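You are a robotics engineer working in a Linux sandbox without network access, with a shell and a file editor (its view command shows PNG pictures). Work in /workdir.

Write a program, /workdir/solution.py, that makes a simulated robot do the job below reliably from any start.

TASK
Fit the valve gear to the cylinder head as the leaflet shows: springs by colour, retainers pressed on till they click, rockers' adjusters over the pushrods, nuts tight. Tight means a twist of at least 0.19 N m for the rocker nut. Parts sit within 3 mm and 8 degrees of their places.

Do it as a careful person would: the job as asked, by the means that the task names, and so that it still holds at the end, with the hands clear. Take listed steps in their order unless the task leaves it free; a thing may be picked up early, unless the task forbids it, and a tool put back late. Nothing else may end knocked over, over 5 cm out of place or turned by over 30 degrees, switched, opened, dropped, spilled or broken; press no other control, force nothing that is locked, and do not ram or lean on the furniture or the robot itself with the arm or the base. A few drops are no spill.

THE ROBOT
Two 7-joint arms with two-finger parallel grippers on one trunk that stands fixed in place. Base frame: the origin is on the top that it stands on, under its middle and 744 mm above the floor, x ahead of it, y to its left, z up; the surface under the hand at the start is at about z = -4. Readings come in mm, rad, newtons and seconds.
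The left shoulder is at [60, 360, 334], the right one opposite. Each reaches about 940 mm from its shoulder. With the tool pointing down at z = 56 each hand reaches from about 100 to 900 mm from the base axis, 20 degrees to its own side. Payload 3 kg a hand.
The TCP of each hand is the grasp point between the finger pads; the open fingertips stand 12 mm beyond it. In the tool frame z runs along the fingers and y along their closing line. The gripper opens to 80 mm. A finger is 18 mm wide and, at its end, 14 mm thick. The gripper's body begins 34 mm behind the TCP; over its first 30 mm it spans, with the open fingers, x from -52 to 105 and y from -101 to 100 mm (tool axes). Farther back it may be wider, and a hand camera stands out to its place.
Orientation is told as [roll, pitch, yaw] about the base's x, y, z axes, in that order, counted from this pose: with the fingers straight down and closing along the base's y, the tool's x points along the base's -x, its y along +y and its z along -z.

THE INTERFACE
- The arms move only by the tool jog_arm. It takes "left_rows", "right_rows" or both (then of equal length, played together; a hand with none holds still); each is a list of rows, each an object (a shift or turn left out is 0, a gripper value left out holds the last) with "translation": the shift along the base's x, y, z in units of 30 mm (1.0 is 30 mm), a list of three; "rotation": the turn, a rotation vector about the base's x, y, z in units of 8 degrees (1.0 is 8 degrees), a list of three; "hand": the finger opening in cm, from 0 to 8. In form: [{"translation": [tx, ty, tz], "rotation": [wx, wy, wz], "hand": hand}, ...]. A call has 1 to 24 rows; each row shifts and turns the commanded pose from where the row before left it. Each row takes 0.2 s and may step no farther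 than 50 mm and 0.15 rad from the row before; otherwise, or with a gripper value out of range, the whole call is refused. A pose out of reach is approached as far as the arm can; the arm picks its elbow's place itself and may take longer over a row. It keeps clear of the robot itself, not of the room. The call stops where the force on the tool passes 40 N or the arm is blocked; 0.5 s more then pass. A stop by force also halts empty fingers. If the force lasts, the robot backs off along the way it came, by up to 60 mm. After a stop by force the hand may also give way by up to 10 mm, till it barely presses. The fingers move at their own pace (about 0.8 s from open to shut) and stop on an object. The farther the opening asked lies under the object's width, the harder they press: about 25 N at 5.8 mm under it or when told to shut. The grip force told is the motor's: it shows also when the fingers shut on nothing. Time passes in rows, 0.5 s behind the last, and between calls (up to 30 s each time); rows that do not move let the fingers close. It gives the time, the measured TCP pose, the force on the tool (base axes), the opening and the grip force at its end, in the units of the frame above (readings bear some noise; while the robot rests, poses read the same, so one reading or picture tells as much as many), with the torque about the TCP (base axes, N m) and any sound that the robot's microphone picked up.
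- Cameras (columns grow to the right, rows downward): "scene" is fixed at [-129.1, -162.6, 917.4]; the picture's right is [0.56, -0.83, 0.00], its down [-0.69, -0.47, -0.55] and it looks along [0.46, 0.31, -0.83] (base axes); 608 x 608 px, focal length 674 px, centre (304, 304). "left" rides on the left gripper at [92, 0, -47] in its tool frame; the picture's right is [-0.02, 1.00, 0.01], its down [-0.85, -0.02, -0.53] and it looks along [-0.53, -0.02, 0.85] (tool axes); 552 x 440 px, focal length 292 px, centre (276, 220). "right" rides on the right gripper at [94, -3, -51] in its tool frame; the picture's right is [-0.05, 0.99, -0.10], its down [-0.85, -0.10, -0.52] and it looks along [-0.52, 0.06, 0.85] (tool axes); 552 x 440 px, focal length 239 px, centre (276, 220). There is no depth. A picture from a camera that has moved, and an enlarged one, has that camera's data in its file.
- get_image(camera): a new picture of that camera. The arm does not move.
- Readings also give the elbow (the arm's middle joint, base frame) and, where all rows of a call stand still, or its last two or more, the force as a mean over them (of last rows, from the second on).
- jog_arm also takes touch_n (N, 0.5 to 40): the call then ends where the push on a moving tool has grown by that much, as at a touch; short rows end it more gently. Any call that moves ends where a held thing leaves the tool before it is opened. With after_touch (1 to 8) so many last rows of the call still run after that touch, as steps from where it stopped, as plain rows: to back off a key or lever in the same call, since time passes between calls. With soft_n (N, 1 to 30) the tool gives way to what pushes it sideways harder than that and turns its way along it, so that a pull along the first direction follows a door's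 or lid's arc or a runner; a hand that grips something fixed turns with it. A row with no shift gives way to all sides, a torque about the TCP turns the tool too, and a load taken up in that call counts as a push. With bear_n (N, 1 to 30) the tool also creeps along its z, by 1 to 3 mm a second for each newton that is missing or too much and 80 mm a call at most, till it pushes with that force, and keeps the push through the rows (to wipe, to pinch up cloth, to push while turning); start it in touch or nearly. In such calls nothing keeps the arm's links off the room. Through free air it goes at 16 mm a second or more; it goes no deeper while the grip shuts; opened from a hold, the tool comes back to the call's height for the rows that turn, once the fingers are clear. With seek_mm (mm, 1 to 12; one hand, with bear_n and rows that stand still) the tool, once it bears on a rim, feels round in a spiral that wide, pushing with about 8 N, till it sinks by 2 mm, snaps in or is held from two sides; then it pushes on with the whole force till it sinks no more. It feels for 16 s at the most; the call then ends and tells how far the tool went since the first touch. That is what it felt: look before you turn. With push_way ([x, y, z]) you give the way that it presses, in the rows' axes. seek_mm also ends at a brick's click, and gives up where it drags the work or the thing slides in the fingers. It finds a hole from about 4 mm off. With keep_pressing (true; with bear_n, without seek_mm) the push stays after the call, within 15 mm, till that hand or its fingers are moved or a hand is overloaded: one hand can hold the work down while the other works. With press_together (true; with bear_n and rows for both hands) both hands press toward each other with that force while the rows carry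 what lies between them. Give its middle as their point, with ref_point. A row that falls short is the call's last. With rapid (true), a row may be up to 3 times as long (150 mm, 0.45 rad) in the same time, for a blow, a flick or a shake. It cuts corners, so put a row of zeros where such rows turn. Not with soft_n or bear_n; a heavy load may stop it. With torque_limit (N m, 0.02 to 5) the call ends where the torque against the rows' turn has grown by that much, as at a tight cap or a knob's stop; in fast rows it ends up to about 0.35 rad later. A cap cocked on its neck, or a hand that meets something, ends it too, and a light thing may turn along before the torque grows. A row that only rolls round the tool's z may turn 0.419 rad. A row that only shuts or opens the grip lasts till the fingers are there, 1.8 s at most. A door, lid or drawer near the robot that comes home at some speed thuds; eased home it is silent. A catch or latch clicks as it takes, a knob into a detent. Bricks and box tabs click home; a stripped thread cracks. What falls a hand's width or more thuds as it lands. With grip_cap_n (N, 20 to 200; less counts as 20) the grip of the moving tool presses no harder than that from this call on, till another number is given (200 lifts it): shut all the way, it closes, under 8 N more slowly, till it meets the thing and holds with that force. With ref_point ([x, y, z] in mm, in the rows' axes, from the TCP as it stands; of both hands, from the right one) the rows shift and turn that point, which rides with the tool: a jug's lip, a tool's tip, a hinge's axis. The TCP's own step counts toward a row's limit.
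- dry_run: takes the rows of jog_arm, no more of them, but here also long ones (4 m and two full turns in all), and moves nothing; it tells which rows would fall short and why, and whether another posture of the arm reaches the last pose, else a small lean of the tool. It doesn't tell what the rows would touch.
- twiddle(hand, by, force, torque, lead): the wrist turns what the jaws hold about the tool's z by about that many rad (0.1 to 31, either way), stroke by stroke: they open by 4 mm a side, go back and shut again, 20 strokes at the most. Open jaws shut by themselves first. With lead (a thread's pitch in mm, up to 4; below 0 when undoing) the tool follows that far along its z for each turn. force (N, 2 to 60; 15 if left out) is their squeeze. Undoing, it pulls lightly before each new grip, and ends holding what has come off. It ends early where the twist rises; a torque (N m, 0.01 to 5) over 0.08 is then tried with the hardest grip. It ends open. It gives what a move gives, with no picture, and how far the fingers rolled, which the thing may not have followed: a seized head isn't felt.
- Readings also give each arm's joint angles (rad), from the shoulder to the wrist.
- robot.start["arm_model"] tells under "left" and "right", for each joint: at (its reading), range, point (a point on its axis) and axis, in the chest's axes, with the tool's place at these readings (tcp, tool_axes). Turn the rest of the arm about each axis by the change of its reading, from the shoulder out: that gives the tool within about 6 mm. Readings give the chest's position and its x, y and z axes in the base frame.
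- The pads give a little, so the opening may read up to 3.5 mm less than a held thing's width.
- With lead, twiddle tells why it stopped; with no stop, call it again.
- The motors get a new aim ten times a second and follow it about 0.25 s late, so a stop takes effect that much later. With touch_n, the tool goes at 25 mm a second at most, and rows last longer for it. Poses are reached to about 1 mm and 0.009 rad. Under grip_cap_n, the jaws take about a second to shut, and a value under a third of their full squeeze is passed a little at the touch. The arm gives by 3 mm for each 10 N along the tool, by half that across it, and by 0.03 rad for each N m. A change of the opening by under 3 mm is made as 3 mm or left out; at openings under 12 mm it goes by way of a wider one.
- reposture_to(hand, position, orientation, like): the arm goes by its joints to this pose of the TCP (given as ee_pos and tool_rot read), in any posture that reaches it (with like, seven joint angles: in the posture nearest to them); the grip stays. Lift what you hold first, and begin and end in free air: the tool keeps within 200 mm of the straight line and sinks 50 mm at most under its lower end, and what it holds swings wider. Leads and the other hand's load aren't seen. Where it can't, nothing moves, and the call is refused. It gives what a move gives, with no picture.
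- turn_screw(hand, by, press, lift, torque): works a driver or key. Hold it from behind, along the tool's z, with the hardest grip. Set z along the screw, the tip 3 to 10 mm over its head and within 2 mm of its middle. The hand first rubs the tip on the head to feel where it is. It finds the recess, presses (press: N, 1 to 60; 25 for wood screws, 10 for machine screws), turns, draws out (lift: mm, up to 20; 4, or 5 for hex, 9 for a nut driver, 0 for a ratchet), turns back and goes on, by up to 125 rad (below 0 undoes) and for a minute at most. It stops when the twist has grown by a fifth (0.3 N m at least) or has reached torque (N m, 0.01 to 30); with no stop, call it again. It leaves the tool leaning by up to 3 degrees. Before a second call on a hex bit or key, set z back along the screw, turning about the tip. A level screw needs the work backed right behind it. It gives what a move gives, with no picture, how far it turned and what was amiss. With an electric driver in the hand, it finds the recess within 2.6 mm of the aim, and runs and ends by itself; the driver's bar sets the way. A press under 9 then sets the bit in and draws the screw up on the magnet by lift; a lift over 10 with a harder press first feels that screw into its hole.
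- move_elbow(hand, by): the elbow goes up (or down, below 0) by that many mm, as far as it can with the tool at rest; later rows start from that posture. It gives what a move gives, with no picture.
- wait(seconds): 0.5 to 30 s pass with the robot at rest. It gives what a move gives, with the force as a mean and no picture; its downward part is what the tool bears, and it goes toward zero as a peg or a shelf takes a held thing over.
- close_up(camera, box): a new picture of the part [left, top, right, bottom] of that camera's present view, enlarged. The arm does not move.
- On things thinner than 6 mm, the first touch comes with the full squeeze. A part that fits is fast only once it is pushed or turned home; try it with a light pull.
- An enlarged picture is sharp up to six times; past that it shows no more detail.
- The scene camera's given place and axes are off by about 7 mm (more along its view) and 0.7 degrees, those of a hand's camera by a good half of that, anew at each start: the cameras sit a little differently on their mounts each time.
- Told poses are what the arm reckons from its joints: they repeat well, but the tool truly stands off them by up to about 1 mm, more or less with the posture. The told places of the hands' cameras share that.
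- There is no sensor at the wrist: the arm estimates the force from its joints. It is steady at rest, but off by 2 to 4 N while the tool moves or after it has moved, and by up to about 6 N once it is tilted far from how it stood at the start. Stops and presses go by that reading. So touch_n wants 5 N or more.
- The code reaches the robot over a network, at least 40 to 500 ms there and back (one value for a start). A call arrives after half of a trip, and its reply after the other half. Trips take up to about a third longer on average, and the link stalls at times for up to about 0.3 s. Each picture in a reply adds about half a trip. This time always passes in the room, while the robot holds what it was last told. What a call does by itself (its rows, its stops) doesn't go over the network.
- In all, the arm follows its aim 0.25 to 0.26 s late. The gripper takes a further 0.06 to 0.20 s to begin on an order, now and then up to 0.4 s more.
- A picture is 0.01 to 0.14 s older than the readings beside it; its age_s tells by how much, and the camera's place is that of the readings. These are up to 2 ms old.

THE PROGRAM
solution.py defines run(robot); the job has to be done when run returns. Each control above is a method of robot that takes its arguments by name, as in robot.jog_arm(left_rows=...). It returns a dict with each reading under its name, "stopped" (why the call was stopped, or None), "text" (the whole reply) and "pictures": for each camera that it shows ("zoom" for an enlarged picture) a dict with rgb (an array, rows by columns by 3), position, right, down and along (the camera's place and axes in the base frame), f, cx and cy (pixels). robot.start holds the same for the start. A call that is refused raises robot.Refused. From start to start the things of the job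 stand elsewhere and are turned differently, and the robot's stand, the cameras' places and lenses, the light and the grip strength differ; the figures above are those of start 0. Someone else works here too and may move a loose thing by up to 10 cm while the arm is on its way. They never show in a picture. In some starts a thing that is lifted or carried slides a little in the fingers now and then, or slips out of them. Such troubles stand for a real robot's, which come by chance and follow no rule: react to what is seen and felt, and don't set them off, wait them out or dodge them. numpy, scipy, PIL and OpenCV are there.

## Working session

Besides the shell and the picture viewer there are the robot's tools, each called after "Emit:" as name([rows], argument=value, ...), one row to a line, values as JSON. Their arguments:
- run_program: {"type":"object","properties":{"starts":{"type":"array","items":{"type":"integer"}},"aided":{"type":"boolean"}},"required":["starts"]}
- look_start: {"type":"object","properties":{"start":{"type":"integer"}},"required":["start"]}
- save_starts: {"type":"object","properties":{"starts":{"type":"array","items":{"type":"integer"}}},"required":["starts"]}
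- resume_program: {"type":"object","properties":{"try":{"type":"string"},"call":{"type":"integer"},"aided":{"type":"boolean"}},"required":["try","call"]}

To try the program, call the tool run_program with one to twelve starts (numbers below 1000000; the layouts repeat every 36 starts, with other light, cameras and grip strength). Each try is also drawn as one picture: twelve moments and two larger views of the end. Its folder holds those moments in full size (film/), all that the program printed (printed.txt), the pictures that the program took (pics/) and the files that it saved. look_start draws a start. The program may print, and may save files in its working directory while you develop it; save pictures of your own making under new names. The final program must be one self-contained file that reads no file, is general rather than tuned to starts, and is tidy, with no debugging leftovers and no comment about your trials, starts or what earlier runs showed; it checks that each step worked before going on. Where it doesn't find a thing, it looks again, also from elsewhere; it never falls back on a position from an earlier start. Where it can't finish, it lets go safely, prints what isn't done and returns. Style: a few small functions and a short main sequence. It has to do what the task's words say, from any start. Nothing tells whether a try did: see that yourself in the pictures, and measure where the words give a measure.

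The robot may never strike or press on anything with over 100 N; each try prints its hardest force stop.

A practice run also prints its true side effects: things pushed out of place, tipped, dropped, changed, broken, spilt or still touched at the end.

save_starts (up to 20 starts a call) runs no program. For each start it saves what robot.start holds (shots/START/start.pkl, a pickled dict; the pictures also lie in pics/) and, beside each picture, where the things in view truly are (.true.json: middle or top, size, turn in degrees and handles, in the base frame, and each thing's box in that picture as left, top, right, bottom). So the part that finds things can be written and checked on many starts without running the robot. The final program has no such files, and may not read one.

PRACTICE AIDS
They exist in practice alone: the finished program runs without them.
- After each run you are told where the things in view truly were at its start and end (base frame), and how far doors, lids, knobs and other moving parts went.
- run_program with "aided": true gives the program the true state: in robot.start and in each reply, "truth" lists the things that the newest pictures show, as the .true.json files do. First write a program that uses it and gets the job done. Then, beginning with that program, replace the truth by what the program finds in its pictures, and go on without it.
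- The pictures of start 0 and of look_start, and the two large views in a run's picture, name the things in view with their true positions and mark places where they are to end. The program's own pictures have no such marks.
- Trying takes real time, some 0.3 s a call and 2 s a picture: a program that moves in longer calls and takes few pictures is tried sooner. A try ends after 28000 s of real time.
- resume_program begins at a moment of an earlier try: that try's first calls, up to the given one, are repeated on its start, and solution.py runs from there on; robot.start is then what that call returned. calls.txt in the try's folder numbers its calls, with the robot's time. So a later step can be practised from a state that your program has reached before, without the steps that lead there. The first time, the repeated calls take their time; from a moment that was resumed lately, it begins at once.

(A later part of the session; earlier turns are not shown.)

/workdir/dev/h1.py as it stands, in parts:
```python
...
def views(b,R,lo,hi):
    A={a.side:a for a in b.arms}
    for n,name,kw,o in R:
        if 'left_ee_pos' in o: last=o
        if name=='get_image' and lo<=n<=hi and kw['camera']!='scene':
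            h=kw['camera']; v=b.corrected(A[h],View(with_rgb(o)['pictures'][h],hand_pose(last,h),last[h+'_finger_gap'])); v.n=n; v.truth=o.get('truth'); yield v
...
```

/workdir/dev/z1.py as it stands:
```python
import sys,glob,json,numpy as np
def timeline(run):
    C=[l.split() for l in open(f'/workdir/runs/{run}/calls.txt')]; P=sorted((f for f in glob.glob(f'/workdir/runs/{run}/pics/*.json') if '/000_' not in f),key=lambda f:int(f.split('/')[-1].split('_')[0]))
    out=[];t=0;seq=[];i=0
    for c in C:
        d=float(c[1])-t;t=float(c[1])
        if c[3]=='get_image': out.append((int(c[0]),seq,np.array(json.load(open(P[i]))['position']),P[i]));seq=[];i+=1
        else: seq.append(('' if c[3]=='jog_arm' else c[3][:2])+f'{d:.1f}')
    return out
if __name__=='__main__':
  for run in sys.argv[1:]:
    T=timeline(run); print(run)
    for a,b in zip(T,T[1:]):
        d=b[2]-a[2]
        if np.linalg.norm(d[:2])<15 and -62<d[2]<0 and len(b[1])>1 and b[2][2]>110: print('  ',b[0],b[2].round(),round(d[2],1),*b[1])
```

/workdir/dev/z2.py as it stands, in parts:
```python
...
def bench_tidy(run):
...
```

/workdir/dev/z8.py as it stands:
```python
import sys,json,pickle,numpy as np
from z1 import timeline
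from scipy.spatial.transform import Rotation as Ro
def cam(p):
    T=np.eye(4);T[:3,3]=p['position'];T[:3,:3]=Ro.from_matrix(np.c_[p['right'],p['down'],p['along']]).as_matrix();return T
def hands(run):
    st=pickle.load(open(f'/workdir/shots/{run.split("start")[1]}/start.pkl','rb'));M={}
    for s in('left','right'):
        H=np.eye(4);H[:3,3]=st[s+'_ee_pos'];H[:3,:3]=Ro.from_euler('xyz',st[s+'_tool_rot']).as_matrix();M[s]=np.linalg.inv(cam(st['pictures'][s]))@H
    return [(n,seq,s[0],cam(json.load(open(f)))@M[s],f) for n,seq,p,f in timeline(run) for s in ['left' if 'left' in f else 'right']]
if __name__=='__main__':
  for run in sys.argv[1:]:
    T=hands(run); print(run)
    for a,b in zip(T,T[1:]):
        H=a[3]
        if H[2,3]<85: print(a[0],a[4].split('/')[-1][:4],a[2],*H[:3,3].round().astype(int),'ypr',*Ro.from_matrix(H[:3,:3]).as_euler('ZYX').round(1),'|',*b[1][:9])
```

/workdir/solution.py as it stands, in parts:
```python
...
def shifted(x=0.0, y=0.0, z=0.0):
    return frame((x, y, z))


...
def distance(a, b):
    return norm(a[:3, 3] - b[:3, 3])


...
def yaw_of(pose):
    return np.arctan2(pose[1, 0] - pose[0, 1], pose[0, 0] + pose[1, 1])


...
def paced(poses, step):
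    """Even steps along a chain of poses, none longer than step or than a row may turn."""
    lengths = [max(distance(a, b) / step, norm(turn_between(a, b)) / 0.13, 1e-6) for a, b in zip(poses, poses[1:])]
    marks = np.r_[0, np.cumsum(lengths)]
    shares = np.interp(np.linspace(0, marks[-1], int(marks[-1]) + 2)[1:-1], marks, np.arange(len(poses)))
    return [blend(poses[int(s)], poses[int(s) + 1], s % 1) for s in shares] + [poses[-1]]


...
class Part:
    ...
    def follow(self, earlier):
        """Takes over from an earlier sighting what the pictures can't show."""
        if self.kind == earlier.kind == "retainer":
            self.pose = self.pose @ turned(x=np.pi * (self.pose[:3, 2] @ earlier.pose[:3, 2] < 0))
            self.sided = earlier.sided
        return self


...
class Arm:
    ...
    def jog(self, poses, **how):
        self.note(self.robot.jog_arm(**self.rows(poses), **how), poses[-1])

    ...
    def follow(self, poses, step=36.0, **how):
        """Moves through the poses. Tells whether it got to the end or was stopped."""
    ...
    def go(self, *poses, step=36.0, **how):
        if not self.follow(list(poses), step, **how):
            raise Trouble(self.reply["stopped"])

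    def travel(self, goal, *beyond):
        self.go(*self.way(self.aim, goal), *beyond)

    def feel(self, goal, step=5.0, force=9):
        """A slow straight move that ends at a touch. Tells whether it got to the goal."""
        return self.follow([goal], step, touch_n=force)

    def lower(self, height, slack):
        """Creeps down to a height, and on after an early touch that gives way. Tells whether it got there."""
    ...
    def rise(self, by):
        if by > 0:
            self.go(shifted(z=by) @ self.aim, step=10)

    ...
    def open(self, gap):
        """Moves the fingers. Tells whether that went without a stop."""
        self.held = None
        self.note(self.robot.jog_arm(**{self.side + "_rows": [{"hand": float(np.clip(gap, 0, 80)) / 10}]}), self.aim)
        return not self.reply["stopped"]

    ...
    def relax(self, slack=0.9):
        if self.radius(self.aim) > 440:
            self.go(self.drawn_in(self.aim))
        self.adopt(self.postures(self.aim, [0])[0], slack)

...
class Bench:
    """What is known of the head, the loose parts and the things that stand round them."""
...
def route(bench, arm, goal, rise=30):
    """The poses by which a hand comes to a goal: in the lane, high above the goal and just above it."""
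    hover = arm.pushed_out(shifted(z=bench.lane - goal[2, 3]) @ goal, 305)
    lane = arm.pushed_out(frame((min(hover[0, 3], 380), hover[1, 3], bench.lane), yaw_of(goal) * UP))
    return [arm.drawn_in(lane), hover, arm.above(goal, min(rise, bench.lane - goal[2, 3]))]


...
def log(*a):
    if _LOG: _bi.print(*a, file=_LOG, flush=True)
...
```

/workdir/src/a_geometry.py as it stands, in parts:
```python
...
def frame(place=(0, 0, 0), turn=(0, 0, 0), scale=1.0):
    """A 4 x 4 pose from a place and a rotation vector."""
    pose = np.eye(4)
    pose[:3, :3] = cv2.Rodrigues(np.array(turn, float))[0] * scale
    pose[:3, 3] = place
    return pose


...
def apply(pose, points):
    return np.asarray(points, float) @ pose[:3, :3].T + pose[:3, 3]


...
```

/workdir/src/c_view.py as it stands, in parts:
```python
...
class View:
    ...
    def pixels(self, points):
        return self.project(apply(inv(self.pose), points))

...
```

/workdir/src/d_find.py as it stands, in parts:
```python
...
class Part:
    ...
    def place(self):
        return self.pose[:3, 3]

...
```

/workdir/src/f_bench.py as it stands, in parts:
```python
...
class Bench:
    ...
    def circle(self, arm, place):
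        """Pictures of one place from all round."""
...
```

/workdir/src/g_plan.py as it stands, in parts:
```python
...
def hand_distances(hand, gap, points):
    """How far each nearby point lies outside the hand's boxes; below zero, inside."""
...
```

```bash
cd /workdir; cp dev/final_v2.py solution.py; r=runs/061_start139; awk '/===== rocker 2/{p=1} p{print} /^gap/{if(p) exit}' $r/log.txt | cut -c1-260; echo ......; awk '/===== rocker 4/{p=1} p{print}' $r/log.txt | cut -c1-240 | head -150
```

```text
===== rocker 2 call 119 t 265.4
  #120 jog r t=267.4  [318.4, -109.2, 193.9] [0.002, -0.004, 0.269] F[0.4, 0.4, 0.8] Tz-0.03 g25.9/0.1
  #121 jog r t=268.3  [318.5, -109.0, 194.3] [0.002, -0.004, 0.269] F[0.6, 0.3, 0.8] Tz-0.01 g25.9/0.0
ranked 19.3
PICK rocker 2 right [ 531.87 -571.51    8.84] lean 0.02 hand z [0.01 0.   1.  ] gap 31 held [-0.01  0.   -9.21] 0.0
  #122 jog r t=271.8  [318.5, -109.1, 194.2] [-0.003, 0.001, 0.269] F[0.7, 0.5, 0.9] Tz-0.06 g30.9/0.1
  #123 jog r t=275.4  [379.3, -571.2, 194.7] [0.005, -0.002, 0.267] F[0.6, 0.6, 0.4] Tz0.16 g30.9/0.0
  #124 rep r t=276.9 {'position': [379.72, -571.3688073320805, 194.50461310063466], 'like': [-0.24942734766596275, -0.29042269960622746, -0.3595, 2.7519415705341275, -0.17002169123981398, 0.6571222104998096, -0.7274798486122194], 'orientation': [0.002000444865
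  #125 rep r t=278.4 {'position': [379.72, -571.3688073320805, 194.50461310063466], 'like': [-0.5828546953319256, -0.25284539921245497, 0.0, 2.756883141068255, -0.0010433824796279158, 0.6372444209996191, -0.8479596972244386], 'orientation': [0.0020004448651383
  #126 dry_run r every row is in reach
  #127 jog r t=281.1  [531.6, -572.0, 194.2] [-0.002, 0.01, 0.265] F[0.5, 0.1, -0.1] Tz0.02 g30.9/0.1
  #128 get_image r
     TRUE ([533.0, -572.0, 9.0], 105.0, 0)
recheck rocker [ 531.87 -571.51    8.84] [ 532.31 -571.4     8.18] 0.01 0.84
settled [ 532.05 -571.59    8.56] 0.01 0.74
  #129 jog r t=289.5 {'touch_n': 12} [531.1, -571.6, 49.8] [-0.002, 0.01, 0.265] F[0.3, -0.7, 0.0] Tz0.16 g30.9/0.0
  #130 get_image r
     TRUE ([533.0, -572.0, 9.0], 105.0, 0)
near [ 532.89 -571.24    6.39] 0.02 0.79 0.74 q [-0.48  0.45  0.05  2.31 -0.08  0.39 -0.63]
grounded [ 532.84 -571.26    6.44]
  #131 jog r t=291.4  [532.7, -571.3, 39.8] [0.004, 0.003, 0.265] F[1.5, -0.1, 0.5] Tz0.13 g30.9/0.1
  #132 jog r t=294.1 {'touch_n': 7} [532.8, -571.7, 22.1] [0.0, 0.006, 0.265] F[1.1, -0.9, 4.5] Tz0.22 g30.9/0.0
  #133 jog r t=295.8 {'touch_n': 6} [533.3, -571.9, 19.5] [-0.009, -0.004, 0.265] F[0.0, 0.2, 10.6] Tz0.12 g30.8/0.0
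  #134 jog r t=297.1  [533.7, -572.4, 19.6] [-0.01, -0.004, 0.265] F[2.4, -1.1, 9.6] Tz0.13 g17.9/41.0
gap 17.9 18.6 18.9 [ 0.86 -1.14  3.94]
......
===== rocker 4 call 219 t 468.1
  #220 jog r t=470.2  [343.8, -201.6, 193.8] [0.0, 0.003, 0.271] F[1.6, -0.6, -0.3] Tz0.01 g25.9/0.1
  #221 jog r t=471.1  [343.8, -201.6, 193.5] [0.0, 0.003, 0.271] F[1.5, -0.5, -0.2] Tz-0.01 g25.9/0.1
ranked 56.7
PICK rocker 4 left [ 224.29 -281.95    8.31] lean 1.56 hand z [0.27 0.13 0.96] gap 36 held [ -2.1    0.   -17.09] 1.86
  #222 jog l t=486.9  [290.2, 709.9, 300.0] [-0.002, -0.002, 0.199] F[0.9, -1.7, -0.7] Tz-0.09 g35.8/0.0
  #223 jog r t=490.6  [289.4, -710.4, 300.2] [0.002, 0.005, -0.204] F[1.5, 0.7, -0.5] Tz0.15 g25.9/0.0
  #224 rep r t=492.5 {'position': [289.76, -710.16, 300.08], 'like': [0.3522767566214173, -1.007674729564417, -1.15, 2.45437364754385, -0.9060830795310267, 1.3762084139659299, -0.07975328936311937], 'orientation': [0.0008023972794655998, 0.
  #225 rep l t=494.4 {'position': [290.176, 710.0128000000001, 299.976], 'like': [-0.3381327946706189, -0.6483023774412928, -0.568, 2.49671942300656, -0.42806902507514677, 1.1443446791423184, -0.4529080122595434], 'orientation': [-0.0022885
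  #226 rep l t=496.6 {'position': [290.176, 710.0128000000001, 299.976], 'like': [-0.9902655893412379, -0.3506047548825856, 0.0, 2.53043884601312, 0.0028619498497064483, 0.9626893582846369, -0.7908160245190868], 'orientation': [-0.002288538
  #227 jog l t=501.7  [276.8, -7.2, 193.3] [0.005, 0.002, 0.428] F[0.7, 1.1, 0.1] Tz-0.09 g35.8/0.0
  #228 rep l t=503.2 {'position': [276.9977474876004, -7.301410107463385, 193.67674277498708], 'like': [0.019425643094475642, -0.37689676652945303, 1.0499999999999998, 2.5929162174834586, 0.4856676859794695, 0.7643694414034571, 1.1143511350
  #229 rep l t=504.8 {'position': [276.9977474876004, -7.301410107463385, 193.67674277498708], 'like': [0.3548512861889513, -0.16379353305890607, 0.7, 2.619832434966917, 0.17333537195893903, 0.6547388828069142, 1.3367022700458207], 'orienta
  #230 dry_run l every row is in reach
  #231 jog l t=508.1  [230.3, -279.1, 194.2] [-0.009, 0.302, 0.424] F[2.4, -0.8, -2.0] Tz-0.32 g35.8/0.1
  #232 get_image l
     TRUE ([223.0, -283.0, 8.0], 157.0, 90)
recheck rocker [ 224.29 -281.95    8.31] [ 224.94 -281.71    8.69] 1.59 0.65
settled [ 224.54 -282.03    9.06] 1.57 0.7
  #233 jog l t=516.5 {'touch_n': 12} [231.4, -279.2, 57.0] [-0.007, 0.302, 0.424] F[0.4, -1.0, 1.7] Tz-0.27 g35.8/0.0
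  #234 get_image l
     TRUE ([223.0, -283.0, 8.0], 157.0, 90)
near [ 224.8  -281.44    8.84] 1.58 0.64 0.65 q [ 0.74  0.83  0.56  1.78 -0.18  0.62  1.71]
grounded [ 224.8  -281.44    8.84]
  #235 jog l t=518.7  [231.1, -278.3, 48.0] [-0.002, 0.295, 0.417] F[2.0, -0.2, 0.7] Tz-0.24 g35.8/0.0
  #236 jog l t=521.4 {'touch_n': 7} [231.8, -278.8, 29.9] [-0.002, 0.295, 0.417] F[0.4, -0.3, 0.1] Tz-0.15 g35.8/0.1
  #237 jog l t=523.1 {'touch_n': 6} [231.9, -278.6, 24.6] [-0.004, 0.295, 0.417] F[1.2, 0.1, -0.9] Tz-0.21 g35.8/0.0
  #238 jog l t=525.2  [232.0, -278.8, 24.9] [0.003, 0.3, 0.419] F[0.2, 0.3, 1.6] Tz-0.23 g21.6/41.6
gap 21.6 23.7 23.7 [ 0.77 -0.23  0.39]
  #239 jog l t=526.7  [231.5, -278.1, 56.0] [0.005, 0.3, 0.419] F[0.4, -0.9, -4.5] Tz-0.24 g21.6/40.9
  #240 jog l t=529.0  [255.8, -138.0, 193.1] [-0.011, 0.15, 0.424] F[0.2, -2.4, -3.0] Tz-0.3 g0.0/31.6 heard: thud stopped in row 9 (left hand): the held thing left the tool; the commanded pose is now the measured one
PRINT Trying again, as stopped in row 9 (left hand): the held thing left the tool; the commanded pose is now the measured one.
  #241 jog l t=529.9  [256.0, -137.8, 194.3] [-0.009, 0.15, 0.424] F[0.0, -2.2, -1.3] Tz-0.25 g0.0/32.0
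  #242 jog l t=531.5  [278.7, -0.6, 193.7] [-0.003, 0.0, 0.43] F[1.7, -0.2, -2.8] Tz-0.32 g0.0/32.4
  #243 get_image l
found rocker [449.53 169.46   7.34] 0.47
ranked 51.6
PICK rocker 4 left [449.53 169.46   7.34] lean 1.56 hand z [0. 0. 1.] gap 29 held [ 0. -0. -6.] 1.57
  #244 jog l t=538.1  [278.7, -0.8, 193.4] [-0.002, 0.0, 0.43] F[1.2, -1.0, -2.5] Tz-0.24 g29.0/0.0
  #245 jog l t=543.2  [380.3, 169.1, 194.4] [0.005, -0.005, -2.407] F[0.0, -0.2, 0.0] Tz-0.05 g29.0/0.1
  #246 dry_run l every row is in reach
  #247 jog l t=544.5  [449.6, 169.9, 193.5] [-0.004, 0.0, -2.393] F[-0.2, -0.3, -0.2] Tz-0.21 g29.0/0.1
  #248 get_image l
     TRUE ([318.0, -109.0, 100.0], -75.0, 0)
recheck rocker [449.53 169.46   7.34] [448.62 169.64   7.36] 1.56 0.01
found rocker [404.3   -9.96  18.6 ] 0.41
PRINT Trying again, as the part was not where it had been seen.
  #249 jog l t=547.2  [449.8, 169.9, 193.5] [-0.002, 0.003, -2.393] F[-0.4, 0.3, -0.1] Tz-0.26 g29.0/0.0
  #250 jog l t=548.3  [380.1, 169.4, 194.3] [0.002, 0.006, -2.393] F[1.9, 0.5, -1.9] Tz-0.09 g29.0/0.0
drag? 60.1 inf
ranked 60.1
PICK rocker 4 left [404.3   -9.96  18.6 ] lean 1.59 hand z [-0.14 -0.26  0.96] gap 29 held [  3.85   0.   -18.46] 1.57
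  #251 jog l t=561.9  [380.3, 169.4, 194.1] [-0.002, 0.003, -2.393] F[2.0, 0.1, -1.5] Tz-0.09 g29.0/0.1
  #252 jog l t=563.4  [370.9, 72.1, 194.0] [0.001, -0.002, -2.07] F[0.8, 0.0, -1.1] Tz-0.13 g29.0/0.0
  #253 dry_run l every row is in reach
  #254 jog l t=565.1  [403.9, -12.2, 194.2] [0.002, 0.298, -2.065] F[-0.9, 1.8, -0.9] Tz-0.09 g29.0/0.2
  #255 get_image l
     TRUE ([318.0, -109.0, 100.0], -75.0, 0)
recheck rocker [404.3   -9.96  18.6 ] [404.6   -7.83  18.32] 1.6 0.09
PRINT Trying again, as the part was not where it had been seen.
  #256 jog l t=567.2  [403.9, -11.7, 194.1] [0.003, 0.297, -2.065] F[-0.8, 1.8, -0.9] Tz-0.09 g29.0/0.2
  #257 jog l t=568.5  [370.8, 71.9, 193.3] [0.005, 0.0, -2.072] F[0.9, -1.2, -1.7] Tz-0.24 g29.0/0.0
  #258 get_image l
     TRUE ([318.0, -109.0, 100.0], -75.0, 0)
  #259 jog l t=571.6  [370.8, 71.8, 193.2] [0.002, 0.003, -2.072] F[0.7, -1.0, -2.3] Tz-0.22 g0.0/31.6
  #260 jog l t=575.7  [334.2, 580.3, 285.8] [-0.002, 0.546, 0.0] F[1.7, -2.2, -0.9] Tz-0.49 g0.0/31.7
  #261 get_image l
  #262 jog l t=577.0  [343.6, 579.9, 284.5] [0.0, 0.546, -0.004] F[-0.2, -2.2, 0.8] Tz-0.31 g0.0/31.5
  #263 get_image l
  #264 jog l t=579.1  [384.0, 429.3, 284.6] [0.0, 0.551, 0.003] F[0.7, 0.9, -0.1] Tz-0.26 g0.0/32.1
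  #265 get_image l
  #266 jog l t=580.7  [334.8, 430.3, 285.2] [-0.003, 0.552, 0.002] F[3.1, -1.9, -0.8] Tz-0.42 g0.0/31.8
  #267 get_image l
  #268 jog l t=582.8  [334.8, 279.4, 285.3] [0.003, 0.551, -0.003] F[0.5, 0.2, 1.7] Tz-0.21 g0.0/31.7
  #269 get_image l
  #270 jog l t=584.7  [425.0, 280.5, 284.5] [0.002, 0.553, 0.005] F[-1.6, -0.8, -1.5] Tz-0.22 g0.0/31.8
  #271 get_image l
  #272 jog l t=586.7  [454.8, 129.3, 284.9] [-0.002, 0.551, 0.0] F[-1.1, -0.1, 0.2] Tz-0.17 g0.0/31.5
  #273 get_image l
  #274 jog l t=589.4  [335.7, 130.4, 285.8] [0.005, 0.548, 0.005] F[1.9, -1.9, -1.0] Tz-0.21 g0.0/31.6
  #275 get_image l
  #276 jog l t=593.9  [289.5, 710.8, 300.1] [-0.002, 0.003, 0.195] F[0.2, -0.6, 0.3] Tz-0.17 g0.0/31.6
  #277 rep l t=595.9 {'position': [289.8, 710.3199999999999, 300.04], 'like': [0.35215795423262014, -1.0107075208927354, -1.15, 2.4541331443873706, -0.907149920725453, 1.3788168992156544, -0.07746077225376109], 'orientation': [-0.0007981988
  #278 rep r t=597.7 {'position': [289.856, -710.176, 300.048], 'like': [-0.33363049521372073, -0.6491945888514048, -0.57, 2.493267529425985, -0.432373463965237, 1.150240451971359, -0.4480809904794857], 'orientation': [0.0004812945644384059
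  #279 rep r t=599.9 {'position': [289.856, -710.176, 300.048], 'like': [-0.9882609904274414, -0.3493891777028097, 0.0, 2.5295350588519705, -0.0027469279304740677, 0.9634809039427178, -0.7861619809589714], 'orientation': [0.0004812945644384
  #280 jog r t=601.0  [290.2, -710.1, 299.5] [0.003, 0.005, -0.198] F[-0.3, 0.3, 1.0] Tz0.08 g0.0/32.0
  #281 jog r t=602.7  [334.9, -579.5, 285.1] [-0.007, 0.551, -0.003] F[1.7, 1.0, 0.1] Tz0.16 g0.0/31.8
  #282 get_image r
  #283 jog r t=604.0  [343.8, -580.2, 285.1] [-0.003, 0.55, -0.005] F[0.6, 1.4, 0.4] Tz0.19 g0.0/32.1
  #284 get_image r
  #285 jog r t=606.2  [383.8, -429.6, 285.5] [-0.004, 0.544, 0.0] F[1.7, 1.7, -0.5] Tz0.22 g0.0/31.9
  #286 get_image r
  #287 jog r t=607.7  [335.3, -429.9, 284.7] [0.003, 0.55, 0.002] F[1.1, 0.9, 0.8] Tz0.31 g0.0/31.9
  #288 get_image r
  #289 jog r t=609.8  [335.1, -280.1, 285.4] [0.0, 0.551, 0.002] F[1.8, 1.7, 0.2] Tz0.19 g0.0/31.6
  #290 get_image r
  #291 jog r t=612.3  [423.2, -280.6, 285.1] [0.004, 0.551, 0.002] F[1.3, 1.4, -0.3] Tz0.3 g0.0/31.7
  #292 get_image r
  #293 jog r t=614.5  [454.1, -130.5, 285.2] [0.002, 0.546, 0.002] F[2.0, 1.8, -0.1] Tz0.31 g0.0/31.7
  #294 get_image r
  #295 jog r t=617.1  [335.9, -130.5, 285.2] [-0.004, 0.55, -0.002] F[1.9, 1.7, 0.6] Tz0.37 g0.0/32.0
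  #296 get_image r
head [ 337.91 -179.2    52.63] -1.3013 0.66
found red spring [346.35  -3.99  25.81] 0.85
found red spring [358.76  44.75  25.45] 0.84
found blue spring [326.99  73.28  26.13] 0.83
found blue spring [293.15 167.58  26.14] 0.8
found nut [ 328.86 -450.62   18.37] 0.75
found nut [ 350.14 -376.9    18.54] 0.73
found nut [ 372.85 -350.27   18.23] 0.72
found nut [ 381.44 -493.1    18.1 ] 0.7
found rocker [ 209.98 -172.34    8.51] 0.63
found retainer [307.03 -40.46  13.12] 0.68
found retainer [274.26  29.02  13.12] 0.64
found retainer [181.73 111.12  14.03] 0.69
found retainer [104.03 203.55   3.62] 0.77
found pushrod [423.01  35.65  45.41] 0.59
found pushrod [408.92  79.8   45.74] 0.56
found pushrod [394.64 124.15  46.24] 0.43
found pushrod [379.87 168.21  45.91] 0.42
stock ['red spring', 'blue spring', 'blue spring', 'red spring'] 
   red spring [346.35  -3.99  25.81] lean 0.00 merit 0.85 
   red spring [358.76  44.75  25.45] lean 0.00 merit 0.84 
   blue spring [326.99  73.28  26.13] lean 0.00 merit 0.83 
   blue spring [293.15 167.58  26.14] lean 0.00 merit 0.80 
   nut [ 328.86 -450.62   18.37] lean 0.00 merit 0.75 
   nut [ 350.14 -376.9    18.54] lean 0.00 merit 0.73 
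   nut [ 372.85 -350.27   18.23] lean 0.00 merit 0.72 
   nut [ 381.44 -493.1    18.1 ] lean 0.00 merit 0.70 
   rocker [ 209.98 -172.34    8.51] lean 1.53 merit 0.63 
   retainer [307.03 -40.46  13.12] lean 0.00 merit 0.68 
   retainer [274.26  29.02  13.12] lean 0.00 merit 0.64 
   retainer [181.73 111.12  14.03] lean 0.00 merit 0.69 
   retainer [104.03 203.55   3.62] lean 0.00 merit 0.77 
   pushrod [423.01  35.65  45.41] lean 0.00 merit 0.59 
   pushrod [408.92  79.8   45.74] lean 0.00 merit 0.56 
   pushrod [394.64 124.15  46.24] lean 0.00 merit 0.43 
   pushrod [379.87 168.21  45.91] lean 0.00 merit 0.42
ranked 31.2
PICK rocker 4 left [ 209.98 -172.34    8.51] lean 1.53 hand z [-0.15  0.03  0.99] gap 36 held [ -2.1    0.   -17.82] 1.38
  #297 jog l t=648.8  [290.6, 710.3, 300.1] [0.0, 0.003, 0.2] F[0.5, -0.3, -1.0] Tz-0.06 g36.0/0.1
  #298 jog r t=653.1  [289.8, -710.7, 299.4] [0.002, 0.0, -0.203] F[2.0, 1.4, 0.4] Tz0.06 g0.0/31.7
  #299 rep r t=655.3 {'position': [289.92, -710.28, 299.76], 'like': [-0.29336162168929136, -0.6773373647822085, -0.6005, 2.491686823771925, -0.4625415397655134, 1.1696042069829649, -0.42637664468155967], 'orientation': [0.00079999992799995
  #300 rep r t=657.1 {'position': [289.92, -710.28, 299.76], 'like': [0.3522767566214173, -1.007674729564417, -1.15, 2.45437364754385, -0.9060830795310267, 1.3762084139659299, -0.07975328936311937], 'orientation': [0.0007999999279999503, -7
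  #301 rep l t=659.6 {'position': [290.36, 710.2832, 300.0304], 'like': [-0.33296861939780814, -0.6490600516177949, -0.57, 2.492853485649854, -0.43387309567742244, 1.1494344350311065, -0.4475386090882262], 'orientation': [-0.000287766243110
  #302 rep l t=661.8 {'position': [290.36, 710.2832, 300.0304], 'like': [-0.9889372387956162, -0.34912010323558984, 0.0, 2.5287069712997075, -0.0017461913548448638, 0.9638688700622131, -0.7870772181764524], 'orientation': [-0.00028776624311
  #303 jog l t=667.8  [246.3, -25.2, 193.8] [0.0, -0.002, -0.197] F[1.2, 0.9, -1.4] Tz-0.18 g36.0/0.0
  #304 rep l t=669.2 {'position': [245.71670467638165, -25.569433298036476, 193.85845742287808], 'like': [0.14047435948640685, -0.396065142709223, 1.0170000000000001, 2.589603514479006, 0.5160052354723599, 0.762359811392564, 0.5529121562956
  #305 rep l t=670.6 {'position': [245.71670467638165, -25.569433298036476, 193.85845742287808], 'like': [0.4679487189728137, -0.30513028541844595, 0.678, 2.599207028958012, 0.3440104709447199, 0.723719622785128, 0.6778243125912201], 'orien
  #306 rep l t=672.2 {'position': [245.71670467638165, -25.569433298036476, 193.85845742287808], 'like': [0.7954230784592204, -0.2141954281276689, 0.33899999999999997, 2.608810543437018, 0.17201570641707997, 0.685079434177692, 0.80273646888
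```

```bash
cd /workdir/dev; export OMP_NUM_THREADS=1 OPENBLAS_NUM_THREADS=1; cat > z9.py <<'E'
from z2 import *
b=bench_tidy('059_start139')
vs=b.views(627,629,31); out=[]
part=[p for p in b.loose if p.kind=='rocker' and p.place[1]<-560][0]
H=frame((532.8,-571.7,22),(0,0,0.265))
for v in vs:
    im=np.clip(v.rgb,0,255).astype(np.uint8)[...,::-1].copy(); S=2; im=cv2.resize(im,None,fx=S,fy=S,interpolation=cv2.INTER_CUBIC); raw=im.copy()
    for P,c in ((b.mat[norm(b.mat-part.place,axis=1)<120],(0,255,255)),(b.cloths[norm(b.cloths-part.place,axis=1)<120],(0,0,255))):
        for q in v.pixels(P): cv2.circle(im,tuple((q*S).astype(int).tolist()),1,c,-1)
    for s in(-1,1):
        P=apply(H,[(-9,s*15.5,-12),(9,s*15.5,-12),(9,s*29.5,-12),(-9,s*29.5,-12)]); cv2.polylines(im,[(v.pixels(P)*S).astype(np.int32)],True,(255,0,255),1)
    out.append(im)
cv2.imwrite('/workdir/view/a.png',np.hstack(out))
c=b.cloths[norm(b.cloths-part.place,axis=1)<120]; print(len(c),c.min(0),c.max(0), hand_distances(frame((532.8,-571.7,16),(0,0,0.265)),31,b.cloths).min(),(hand_distances(frame((532.8,-571.7,16),(0,0,0.265)),31,b.cloths)<3).sum())
E
python3 z9.py; grep -n "def bulk" -A22 ../src/*.py
```

```text
275 [ 450.   -690.      6.12] [ 610.   -600.    106.12] -19.71118800054637 72
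../src/d_find.py:191:def bulk(views, kind, table, height):
../src/d_find.py-192-    """Points on the outside of what the views' large patches of one colour may be, sloping away from the robot."""
../src/d_find.py-193-    axes = np.arange(150, 720, 10), np.arange(-780, 780, 10), table + np.arange(10, height, 10)
../src/d_find.py-194-    grid = np.stack(np.meshgrid(*axes, indexing="ij"), -1)
../src/d_find.py-195-    votes = np.zeros((2, *grid.shape[:3]))
../src/d_find.py-196-    for view in views:
../src/d_find.py-197-        pixels = np.float32(view.pixels(grid)).reshape(len(grid), -1, 2)
../src/d_find.py-198-        mask, clear = large_patches(view, kind), cv2.erode(view.clear(), np.ones((21, 21)), borderValue=0)
../src/d_find.py-199-        votes += [cv2.remap(m * clear, pixels, None, cv2.INTER_NEAREST).reshape(grid.shape[:3]) for m in (mask, 1 - mask)]
../src/d_find.py-200-    full = np.logical_and.accumulate(votes[1] <= 0.3 * votes[0], axis=2)
../src/d_find.py-201-    foot = cv2.morphologyEx(np.uint8(full[..., 0] & (votes[0, ..., 0] > 0)), cv2.MORPH_OPEN, np.ones((3, 3)))
../src/d_find.py-202-    full &= grid[..., 2] - table < 19 * (np.cumsum(foot, 0) * foot)[..., None]
../src/d_find.py-203-    return grid[full & ~ndimage.binary_erosion(full)]
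../src/d_find.py-204-
../src/d_find.py-205-
```

View /workdir/view/a.png

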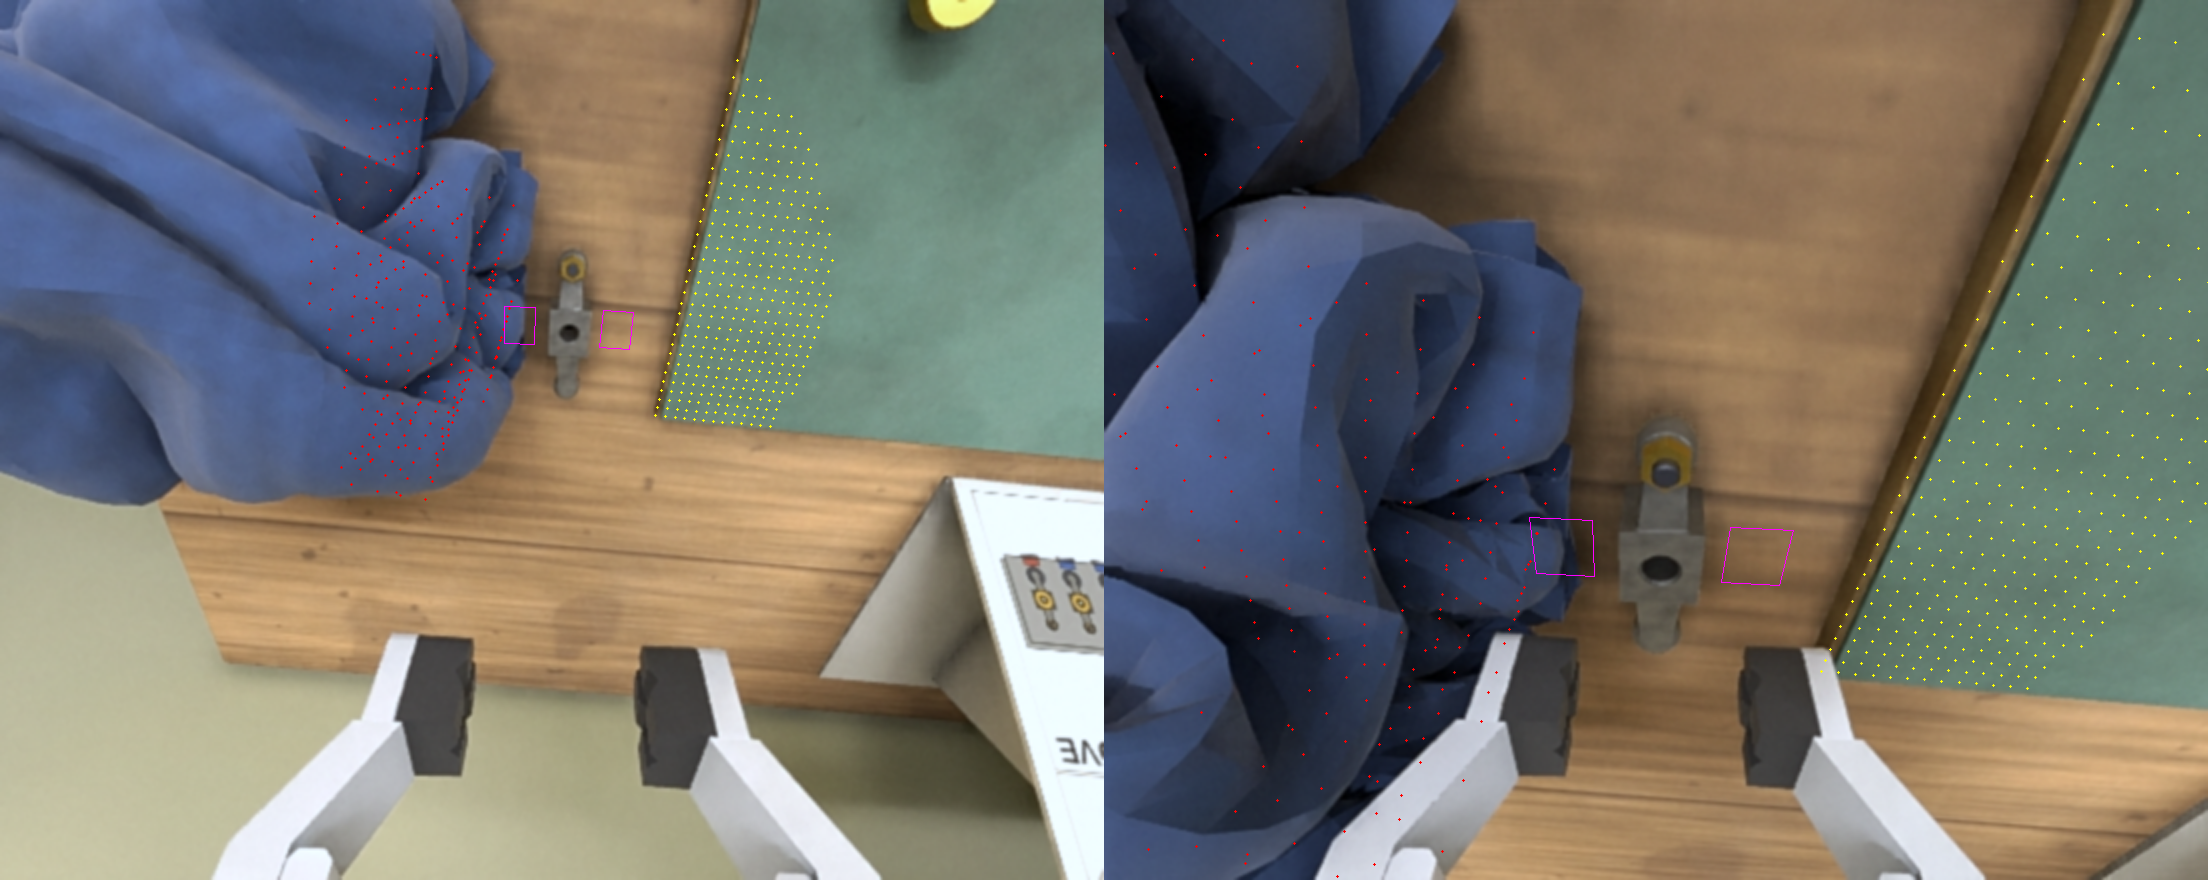

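```bash
cd /workdir/dev; export OMP_NUM_THREADS=1 OPENBLAS_NUM_THREADS=1; python3 mk.py >/dev/null; python3 - <<'E'
from z8 import *
T=[(n,H.round(4).tolist()) for n,seq,s,H,f in hands('059_start139') if H[2,3]<85 and 620<n<790]
open('/workdir/solution.py','a').write(f'''
_POSES = {T!r}
def _real_run(robot):
    b = Bench(robot); b.head = frame((338.09, -178.99, 50.36)); b.scale = 0.929; arm = b.arms[1]
    raised = shifted(z=max(330 - arm.aim[2, 3], 0)) @ arm.aim
    arm.go(raised, shifted(x=min(450 - raised[0, 3], 0)) @ raised); arm.relax()
    for n, H in sorted(_POSES, key=lambda p: (abs(yaw_of(np.array(p[1])) - 0.3) > 0.5) * (5 + np.sign(yaw_of(np.array(p[1]))))):
        if n in (655, 696, 784): continue
        H = np.array(H); H[:3, :3] = Rotation.from_matrix(H[:3, :3]).as_matrix(); goal = shifted(z=-32.5) @ H
        log('=== try', n, goal[:3, 3])
        if abs(yaw_of(H) - yaw_of(arm.aim)) > 0.5 or distance(arm.aim, H) > 150:
            arm.open(31 if abs(yaw_of(H) - 0.3) < 0.5 else 36)
            lane, hover, near = route(b, arm, goal)
            arm.rise(190 - arm.aim[2, 3]); arm.travel(lane); arm.relax(0.3); arm.go(hover)
        if not arm.follow([shifted(z=20) @ H, H], 20, touch_n=12): continue
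        arm.follow([shifted(z=24) @ goal], 8)
        arm.feel(shifted(z=5) @ goal, 2, 7)
        arm.lower(goal[2, 3], 2)
        arm.jog(paced([arm.aim, shifted(z=50) @ arm.aim], 10))
''')
E
```

```text
(no output)
```

Emit:
run_program(starts=[139], aided=true)

```text
start 139: the program ran to its end; ended at 139 s after 65 calls; force stops 0; side effects: none; picture: runs/062_start139/film.png
truly, at the start (base frame, mm): cylinder head middle [339.0, -179.0, 64.0], turned -75.0 degrees; red valve spring middle [347.0, -4.0, 26.0], turned -75.0 degrees; pushrod middle [423.0, 36.0, 46.0], turned -143.0 degrees; rocker arm middle [533.0, -572.0, 9.0], turned 105.0 degrees; blue valve spring middle [293.0, 168.0, 26.0], turned -98.0 degrees; pushrod middle [409.0, 80.0, 46.0], turned -155.0 degrees; rocker arm middle [506.0, -497.0, 20.0], turned -134.0 degrees; blue valve spring middle [327.0, 73.0, 26.0], turned -99.0 degrees; pushrod middle [394.0, 124.0, 46.0], turned 162.0 degrees; rocker arm middle [245.0, -363.0, 9.0], turned 32.0 degrees; red valve spring middle [359.0, 45.0, 26.0], turned -137.0 degrees; pushrod middle [379.0, 168.0, 46.0], turned -169.0 degrees; rocker arm middle [223.0, -283.0, 8.0], turned 157.0 degrees; spring retainer middle [104.0, 203.0, 3.0], turned 62.0 degrees; rocker nut middle [373.0, -350.0, 18.0], turned -6.0 degrees; spring retainer middle [182.0, 111.0, 14.0], turned 21.0 degrees
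truly, at the end (base frame, mm): cylinder head middle [339.0, -179.0, 64.0], turned -75.0 degrees; red valve spring middle [347.0, -4.0, 26.0], turned -75.0 degrees; pushrod middle [423.0, 36.0, 46.0], turned -143.0 degrees; rocker arm middle [543.0, -572.0, 9.0], turned 107.0 degrees; blue valve spring middle [293.0, 168.0, 26.0], turned -98.0 degrees; pushrod middle [409.0, 80.0, 46.0], turned -155.0 degrees; rocker arm middle [506.0, -497.0, 20.0], turned -134.0 degrees; blue valve spring middle [327.0, 73.0, 26.0], turned -99.0 degrees; pushrod middle [394.0, 124.0, 46.0], turned 162.0 degrees; rocker arm middle [245.0, -363.0, 9.0], turned 32.0 degrees; red valve spring middle [359.0, 45.0, 26.0], turned -137.0 degrees; pushrod middle [379.0, 168.0, 46.0], turned -169.0 degrees; rocker arm middle [223.0, -283.0, 8.0], turned 157.0 degrees; spring retainer middle [104.0, 203.0, 3.0], turned 62.0 degrees; rocker nut middle [373.0, -350.0, 18.0], turned -6.0 degrees; spring retainer middle [182.0, 111.0, 14.0], turned 21.0 degrees
```

```bash
cd /workdir; cp solution.py dev/probe_cloth.py; cp dev/final_v2.py solution.py; r=$(ls -d runs/*_start139 | tail -1); echo $r; grep -E "===|touch_n': [67]|force" $r/log.txt | cut -c1-250
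```

```text
runs/062_start139
=== try 629 [ 533.08 -571.13   16.76]
  #7 jog r t=16.1 {'touch_n': 7} [533.1, -570.9, 22.1] [0.003, 0.007, 0.27] F[0.2, 0.0, 2.6] Tz0.27 g31.4/0.0
  #8 jog r t=18.3 {'touch_n': 6} [533.9, -571.6, 20.4] [-0.005, 0.009, 0.267] F[0.5, -0.3, 4.0] Tz-0.01 g31.4/0.0 stopped in row 5 (right hand): the force on the tool changed by as much as was asked; the commanded pose now lies on the row's line, as 
  #9 jog r t=19.8 {'touch_n': 6} [533.4, -571.6, 19.4] [-0.003, 0.007, 0.267] F[0.2, -0.3, 8.9] Tz0.08 g31.4/0.0
=== try 642 [ 531.34 -571.2    17.44]
  #13 jog r t=26.8 {'touch_n': 7} [531.6, -571.0, 23.2] [0.003, -0.002, 0.276] F[0.9, 0.4, 2.1] Tz0.13 g31.4/0.1
  #14 jog r t=28.5 {'touch_n': 6} [532.2, -571.1, 19.7] [-0.001, -0.002, 0.276] F[0.5, 1.0, 5.8] Tz0.21 g31.4/0.1
=== try 683 [ 536.76 -570.44   13.36]
  #18 jog r t=37.1 {'touch_n': 7} [537.8, -570.9, 21.5] [-0.014, 0.705, 0.253] F[0.9, 3.5, 1.8] Tz0.43 g31.4/0.2 stopped in row 10 (right hand): the force on the tool changed by as much as was asked; the commanded pose now lies on the row's line, as 
  #19 jog r t=38.9 {'touch_n': 6} [537.9, -570.4, 21.2] [-0.021, 0.705, 0.248] F[1.6, 3.0, 2.0] Tz0.38 g31.4/0.0 stopped in row 5 (right hand): the force on the tool changed by as much as was asked; the commanded pose now lies on the row's line, as f
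  #20 jog r t=40.5 {'touch_n': 6} [538.1, -570.3, 21.1] [-0.016, 0.703, 0.251] F[1.1, 2.3, 2.1] Tz0.45 g31.4/0.0 stopped in row 4 (right hand): the force on the tool changed by as much as was asked; the commanded pose now lies on the row's line, as f
=== try 725 [ 539.72 -570.59   14.47]
  #24 jog r t=47.7 {'touch_n': 7} [539.7, -570.4, 20.4] [0.011, 0.794, 0.349] F[1.2, 3.0, 1.9] Tz0.38 g31.4/0.1
  #25 jog r t=49.4 {'touch_n': 6} [539.9, -570.4, 18.4] [0.011, 0.794, 0.349] F[1.5, 2.4, 0.8] Tz0.25 g31.4/0.1 stopped in row 5 (right hand): the force on the tool changed by as much as was asked; the commanded pose now lies on the row's line, as fa
  #26 jog r t=51.2 {'touch_n': 6} [540.3, -570.3, 17.6] [-0.002, 0.799, 0.342] F[1.1, 2.2, 2.0] Tz0.28 g31.4/0.0 stopped in row 4 (right hand): the force on the tool changed by as much as was asked; the commanded pose now lies on the row's line, as f
=== try 771 [ 535.77 -570.63   16.36]
  #30 jog r t=59.4 {'touch_n': 7} [535.2, -571.0, 21.7] [0.005, 0.075, 0.359] F[1.0, 0.9, 2.0] Tz0.14 g31.4/0.0
  #31 jog r t=61.1 {'touch_n': 6} [536.2, -571.7, 19.1] [0.002, 0.068, 0.358] F[0.6, 1.2, 6.0] Tz0.2 g31.4/0.1
=== try 711 [ 529.21 -556.33   12.46]
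  #39 jog r t=84.3 {'touch_n': 7} [529.2, -556.9, 22.4] [-0.047, -0.146, -1.238] F[1.1, 0.5, 1.8] Tz-0.09 g36.4/0.0 stopped in row 10 (right hand): the force on the tool changed by as much as was asked; the commanded pose now lies on the row's line, 
  #40 jog r t=85.9 {'touch_n': 6} [529.3, -557.0, 22.3] [-0.047, -0.146, -1.238] F[0.9, 0.4, 2.7] Tz-0.02 g36.4/0.2 stopped in row 4 (right hand): the force on the tool changed by as much as was asked; the commanded pose now lies on the row's line, a
  #41 jog r t=87.6 {'touch_n': 6} [529.5, -556.8, 22.2] [-0.052, -0.15, -1.237] F[0.5, 0.9, 3.1] Tz-0.1 g36.4/0.1 stopped in row 5 (right hand): the force on the tool changed by as much as was asked; the commanded pose now lies on the row's line, as 
=== try 757 [ 529.31 -553.87   15.19]
  #45 jog r t=95.1 {'touch_n': 7} [529.2, -554.3, 20.1] [-0.004, -0.302, -1.218] F[-0.7, 0.0, 1.0] Tz-0.03 g36.5/0.1
  #46 jog r t=96.8 {'touch_n': 6} [529.2, -553.5, 15.0] [-0.004, -0.302, -1.218] F[-0.4, -0.5, 0.6] Tz0.15 g36.4/0.0
=== try 670 [ 528.74 -557.33   14.49]
  #56 jog r t=123.6 {'touch_n': 7} [528.7, -556.5, 25.9] [-0.019, 0.702, 1.822] F[0.3, -1.0, 1.1] Tz-0.15 g36.4/0.2 stopped in row 10 (right hand): the force on the tool changed by as much as was asked; the commanded pose now lies on the row's line, 
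  #57 jog r t=125.0 {'touch_n': 6} [528.3, -556.7, 26.0] [-0.017, 0.702, 1.822] F[-0.5, -0.6, 0.7] Tz-0.05 g36.4/0.1 stopped in row 4 (right hand): the force on the tool changed by as much as was asked; the commanded pose now lies on the row's line, 
  #58 jog r t=126.4 {'touch_n': 6} [528.5, -557.3, 25.9] [-0.017, 0.702, 1.822] F[-0.8, -1.0, 1.7] Tz0.07 g36.4/0.1 stopped in row 3 (right hand): the force on the tool changed by as much as was asked; the commanded pose now lies on the row's line, a
=== try 738 [ 529.82 -558.13   15.45]
  #62 jog r t=134.0 {'touch_n': 7} [530.7, -557.6, 25.8] [0.059, 0.697, 1.942] F[0.8, -0.6, 0.5] Tz-0.01 g36.4/0.1 stopped in row 10 (right hand): the force on the tool changed by as much as was asked; the commanded pose now lies on the row's line, a
  #63 jog r t=135.4 {'touch_n': 6} [530.5, -557.7, 25.3] [0.059, 0.695, 1.943] F[0.9, -1.0, 0.8] Tz-0.13 g36.4/0.0 stopped in row 4 (right hand): the force on the tool changed by as much as was asked; the commanded pose now lies on the row's line, as
  #64 jog r t=136.8 {'touch_n': 6} [530.3, -557.5, 25.2] [0.059, 0.693, 1.943] F[0.0, -1.1, 1.2] Tz-0.11 g36.4/0.1 stopped in row 3 (right hand): the force on the tool changed by as much as was asked; the commanded pose now lies on the row's line, as
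```

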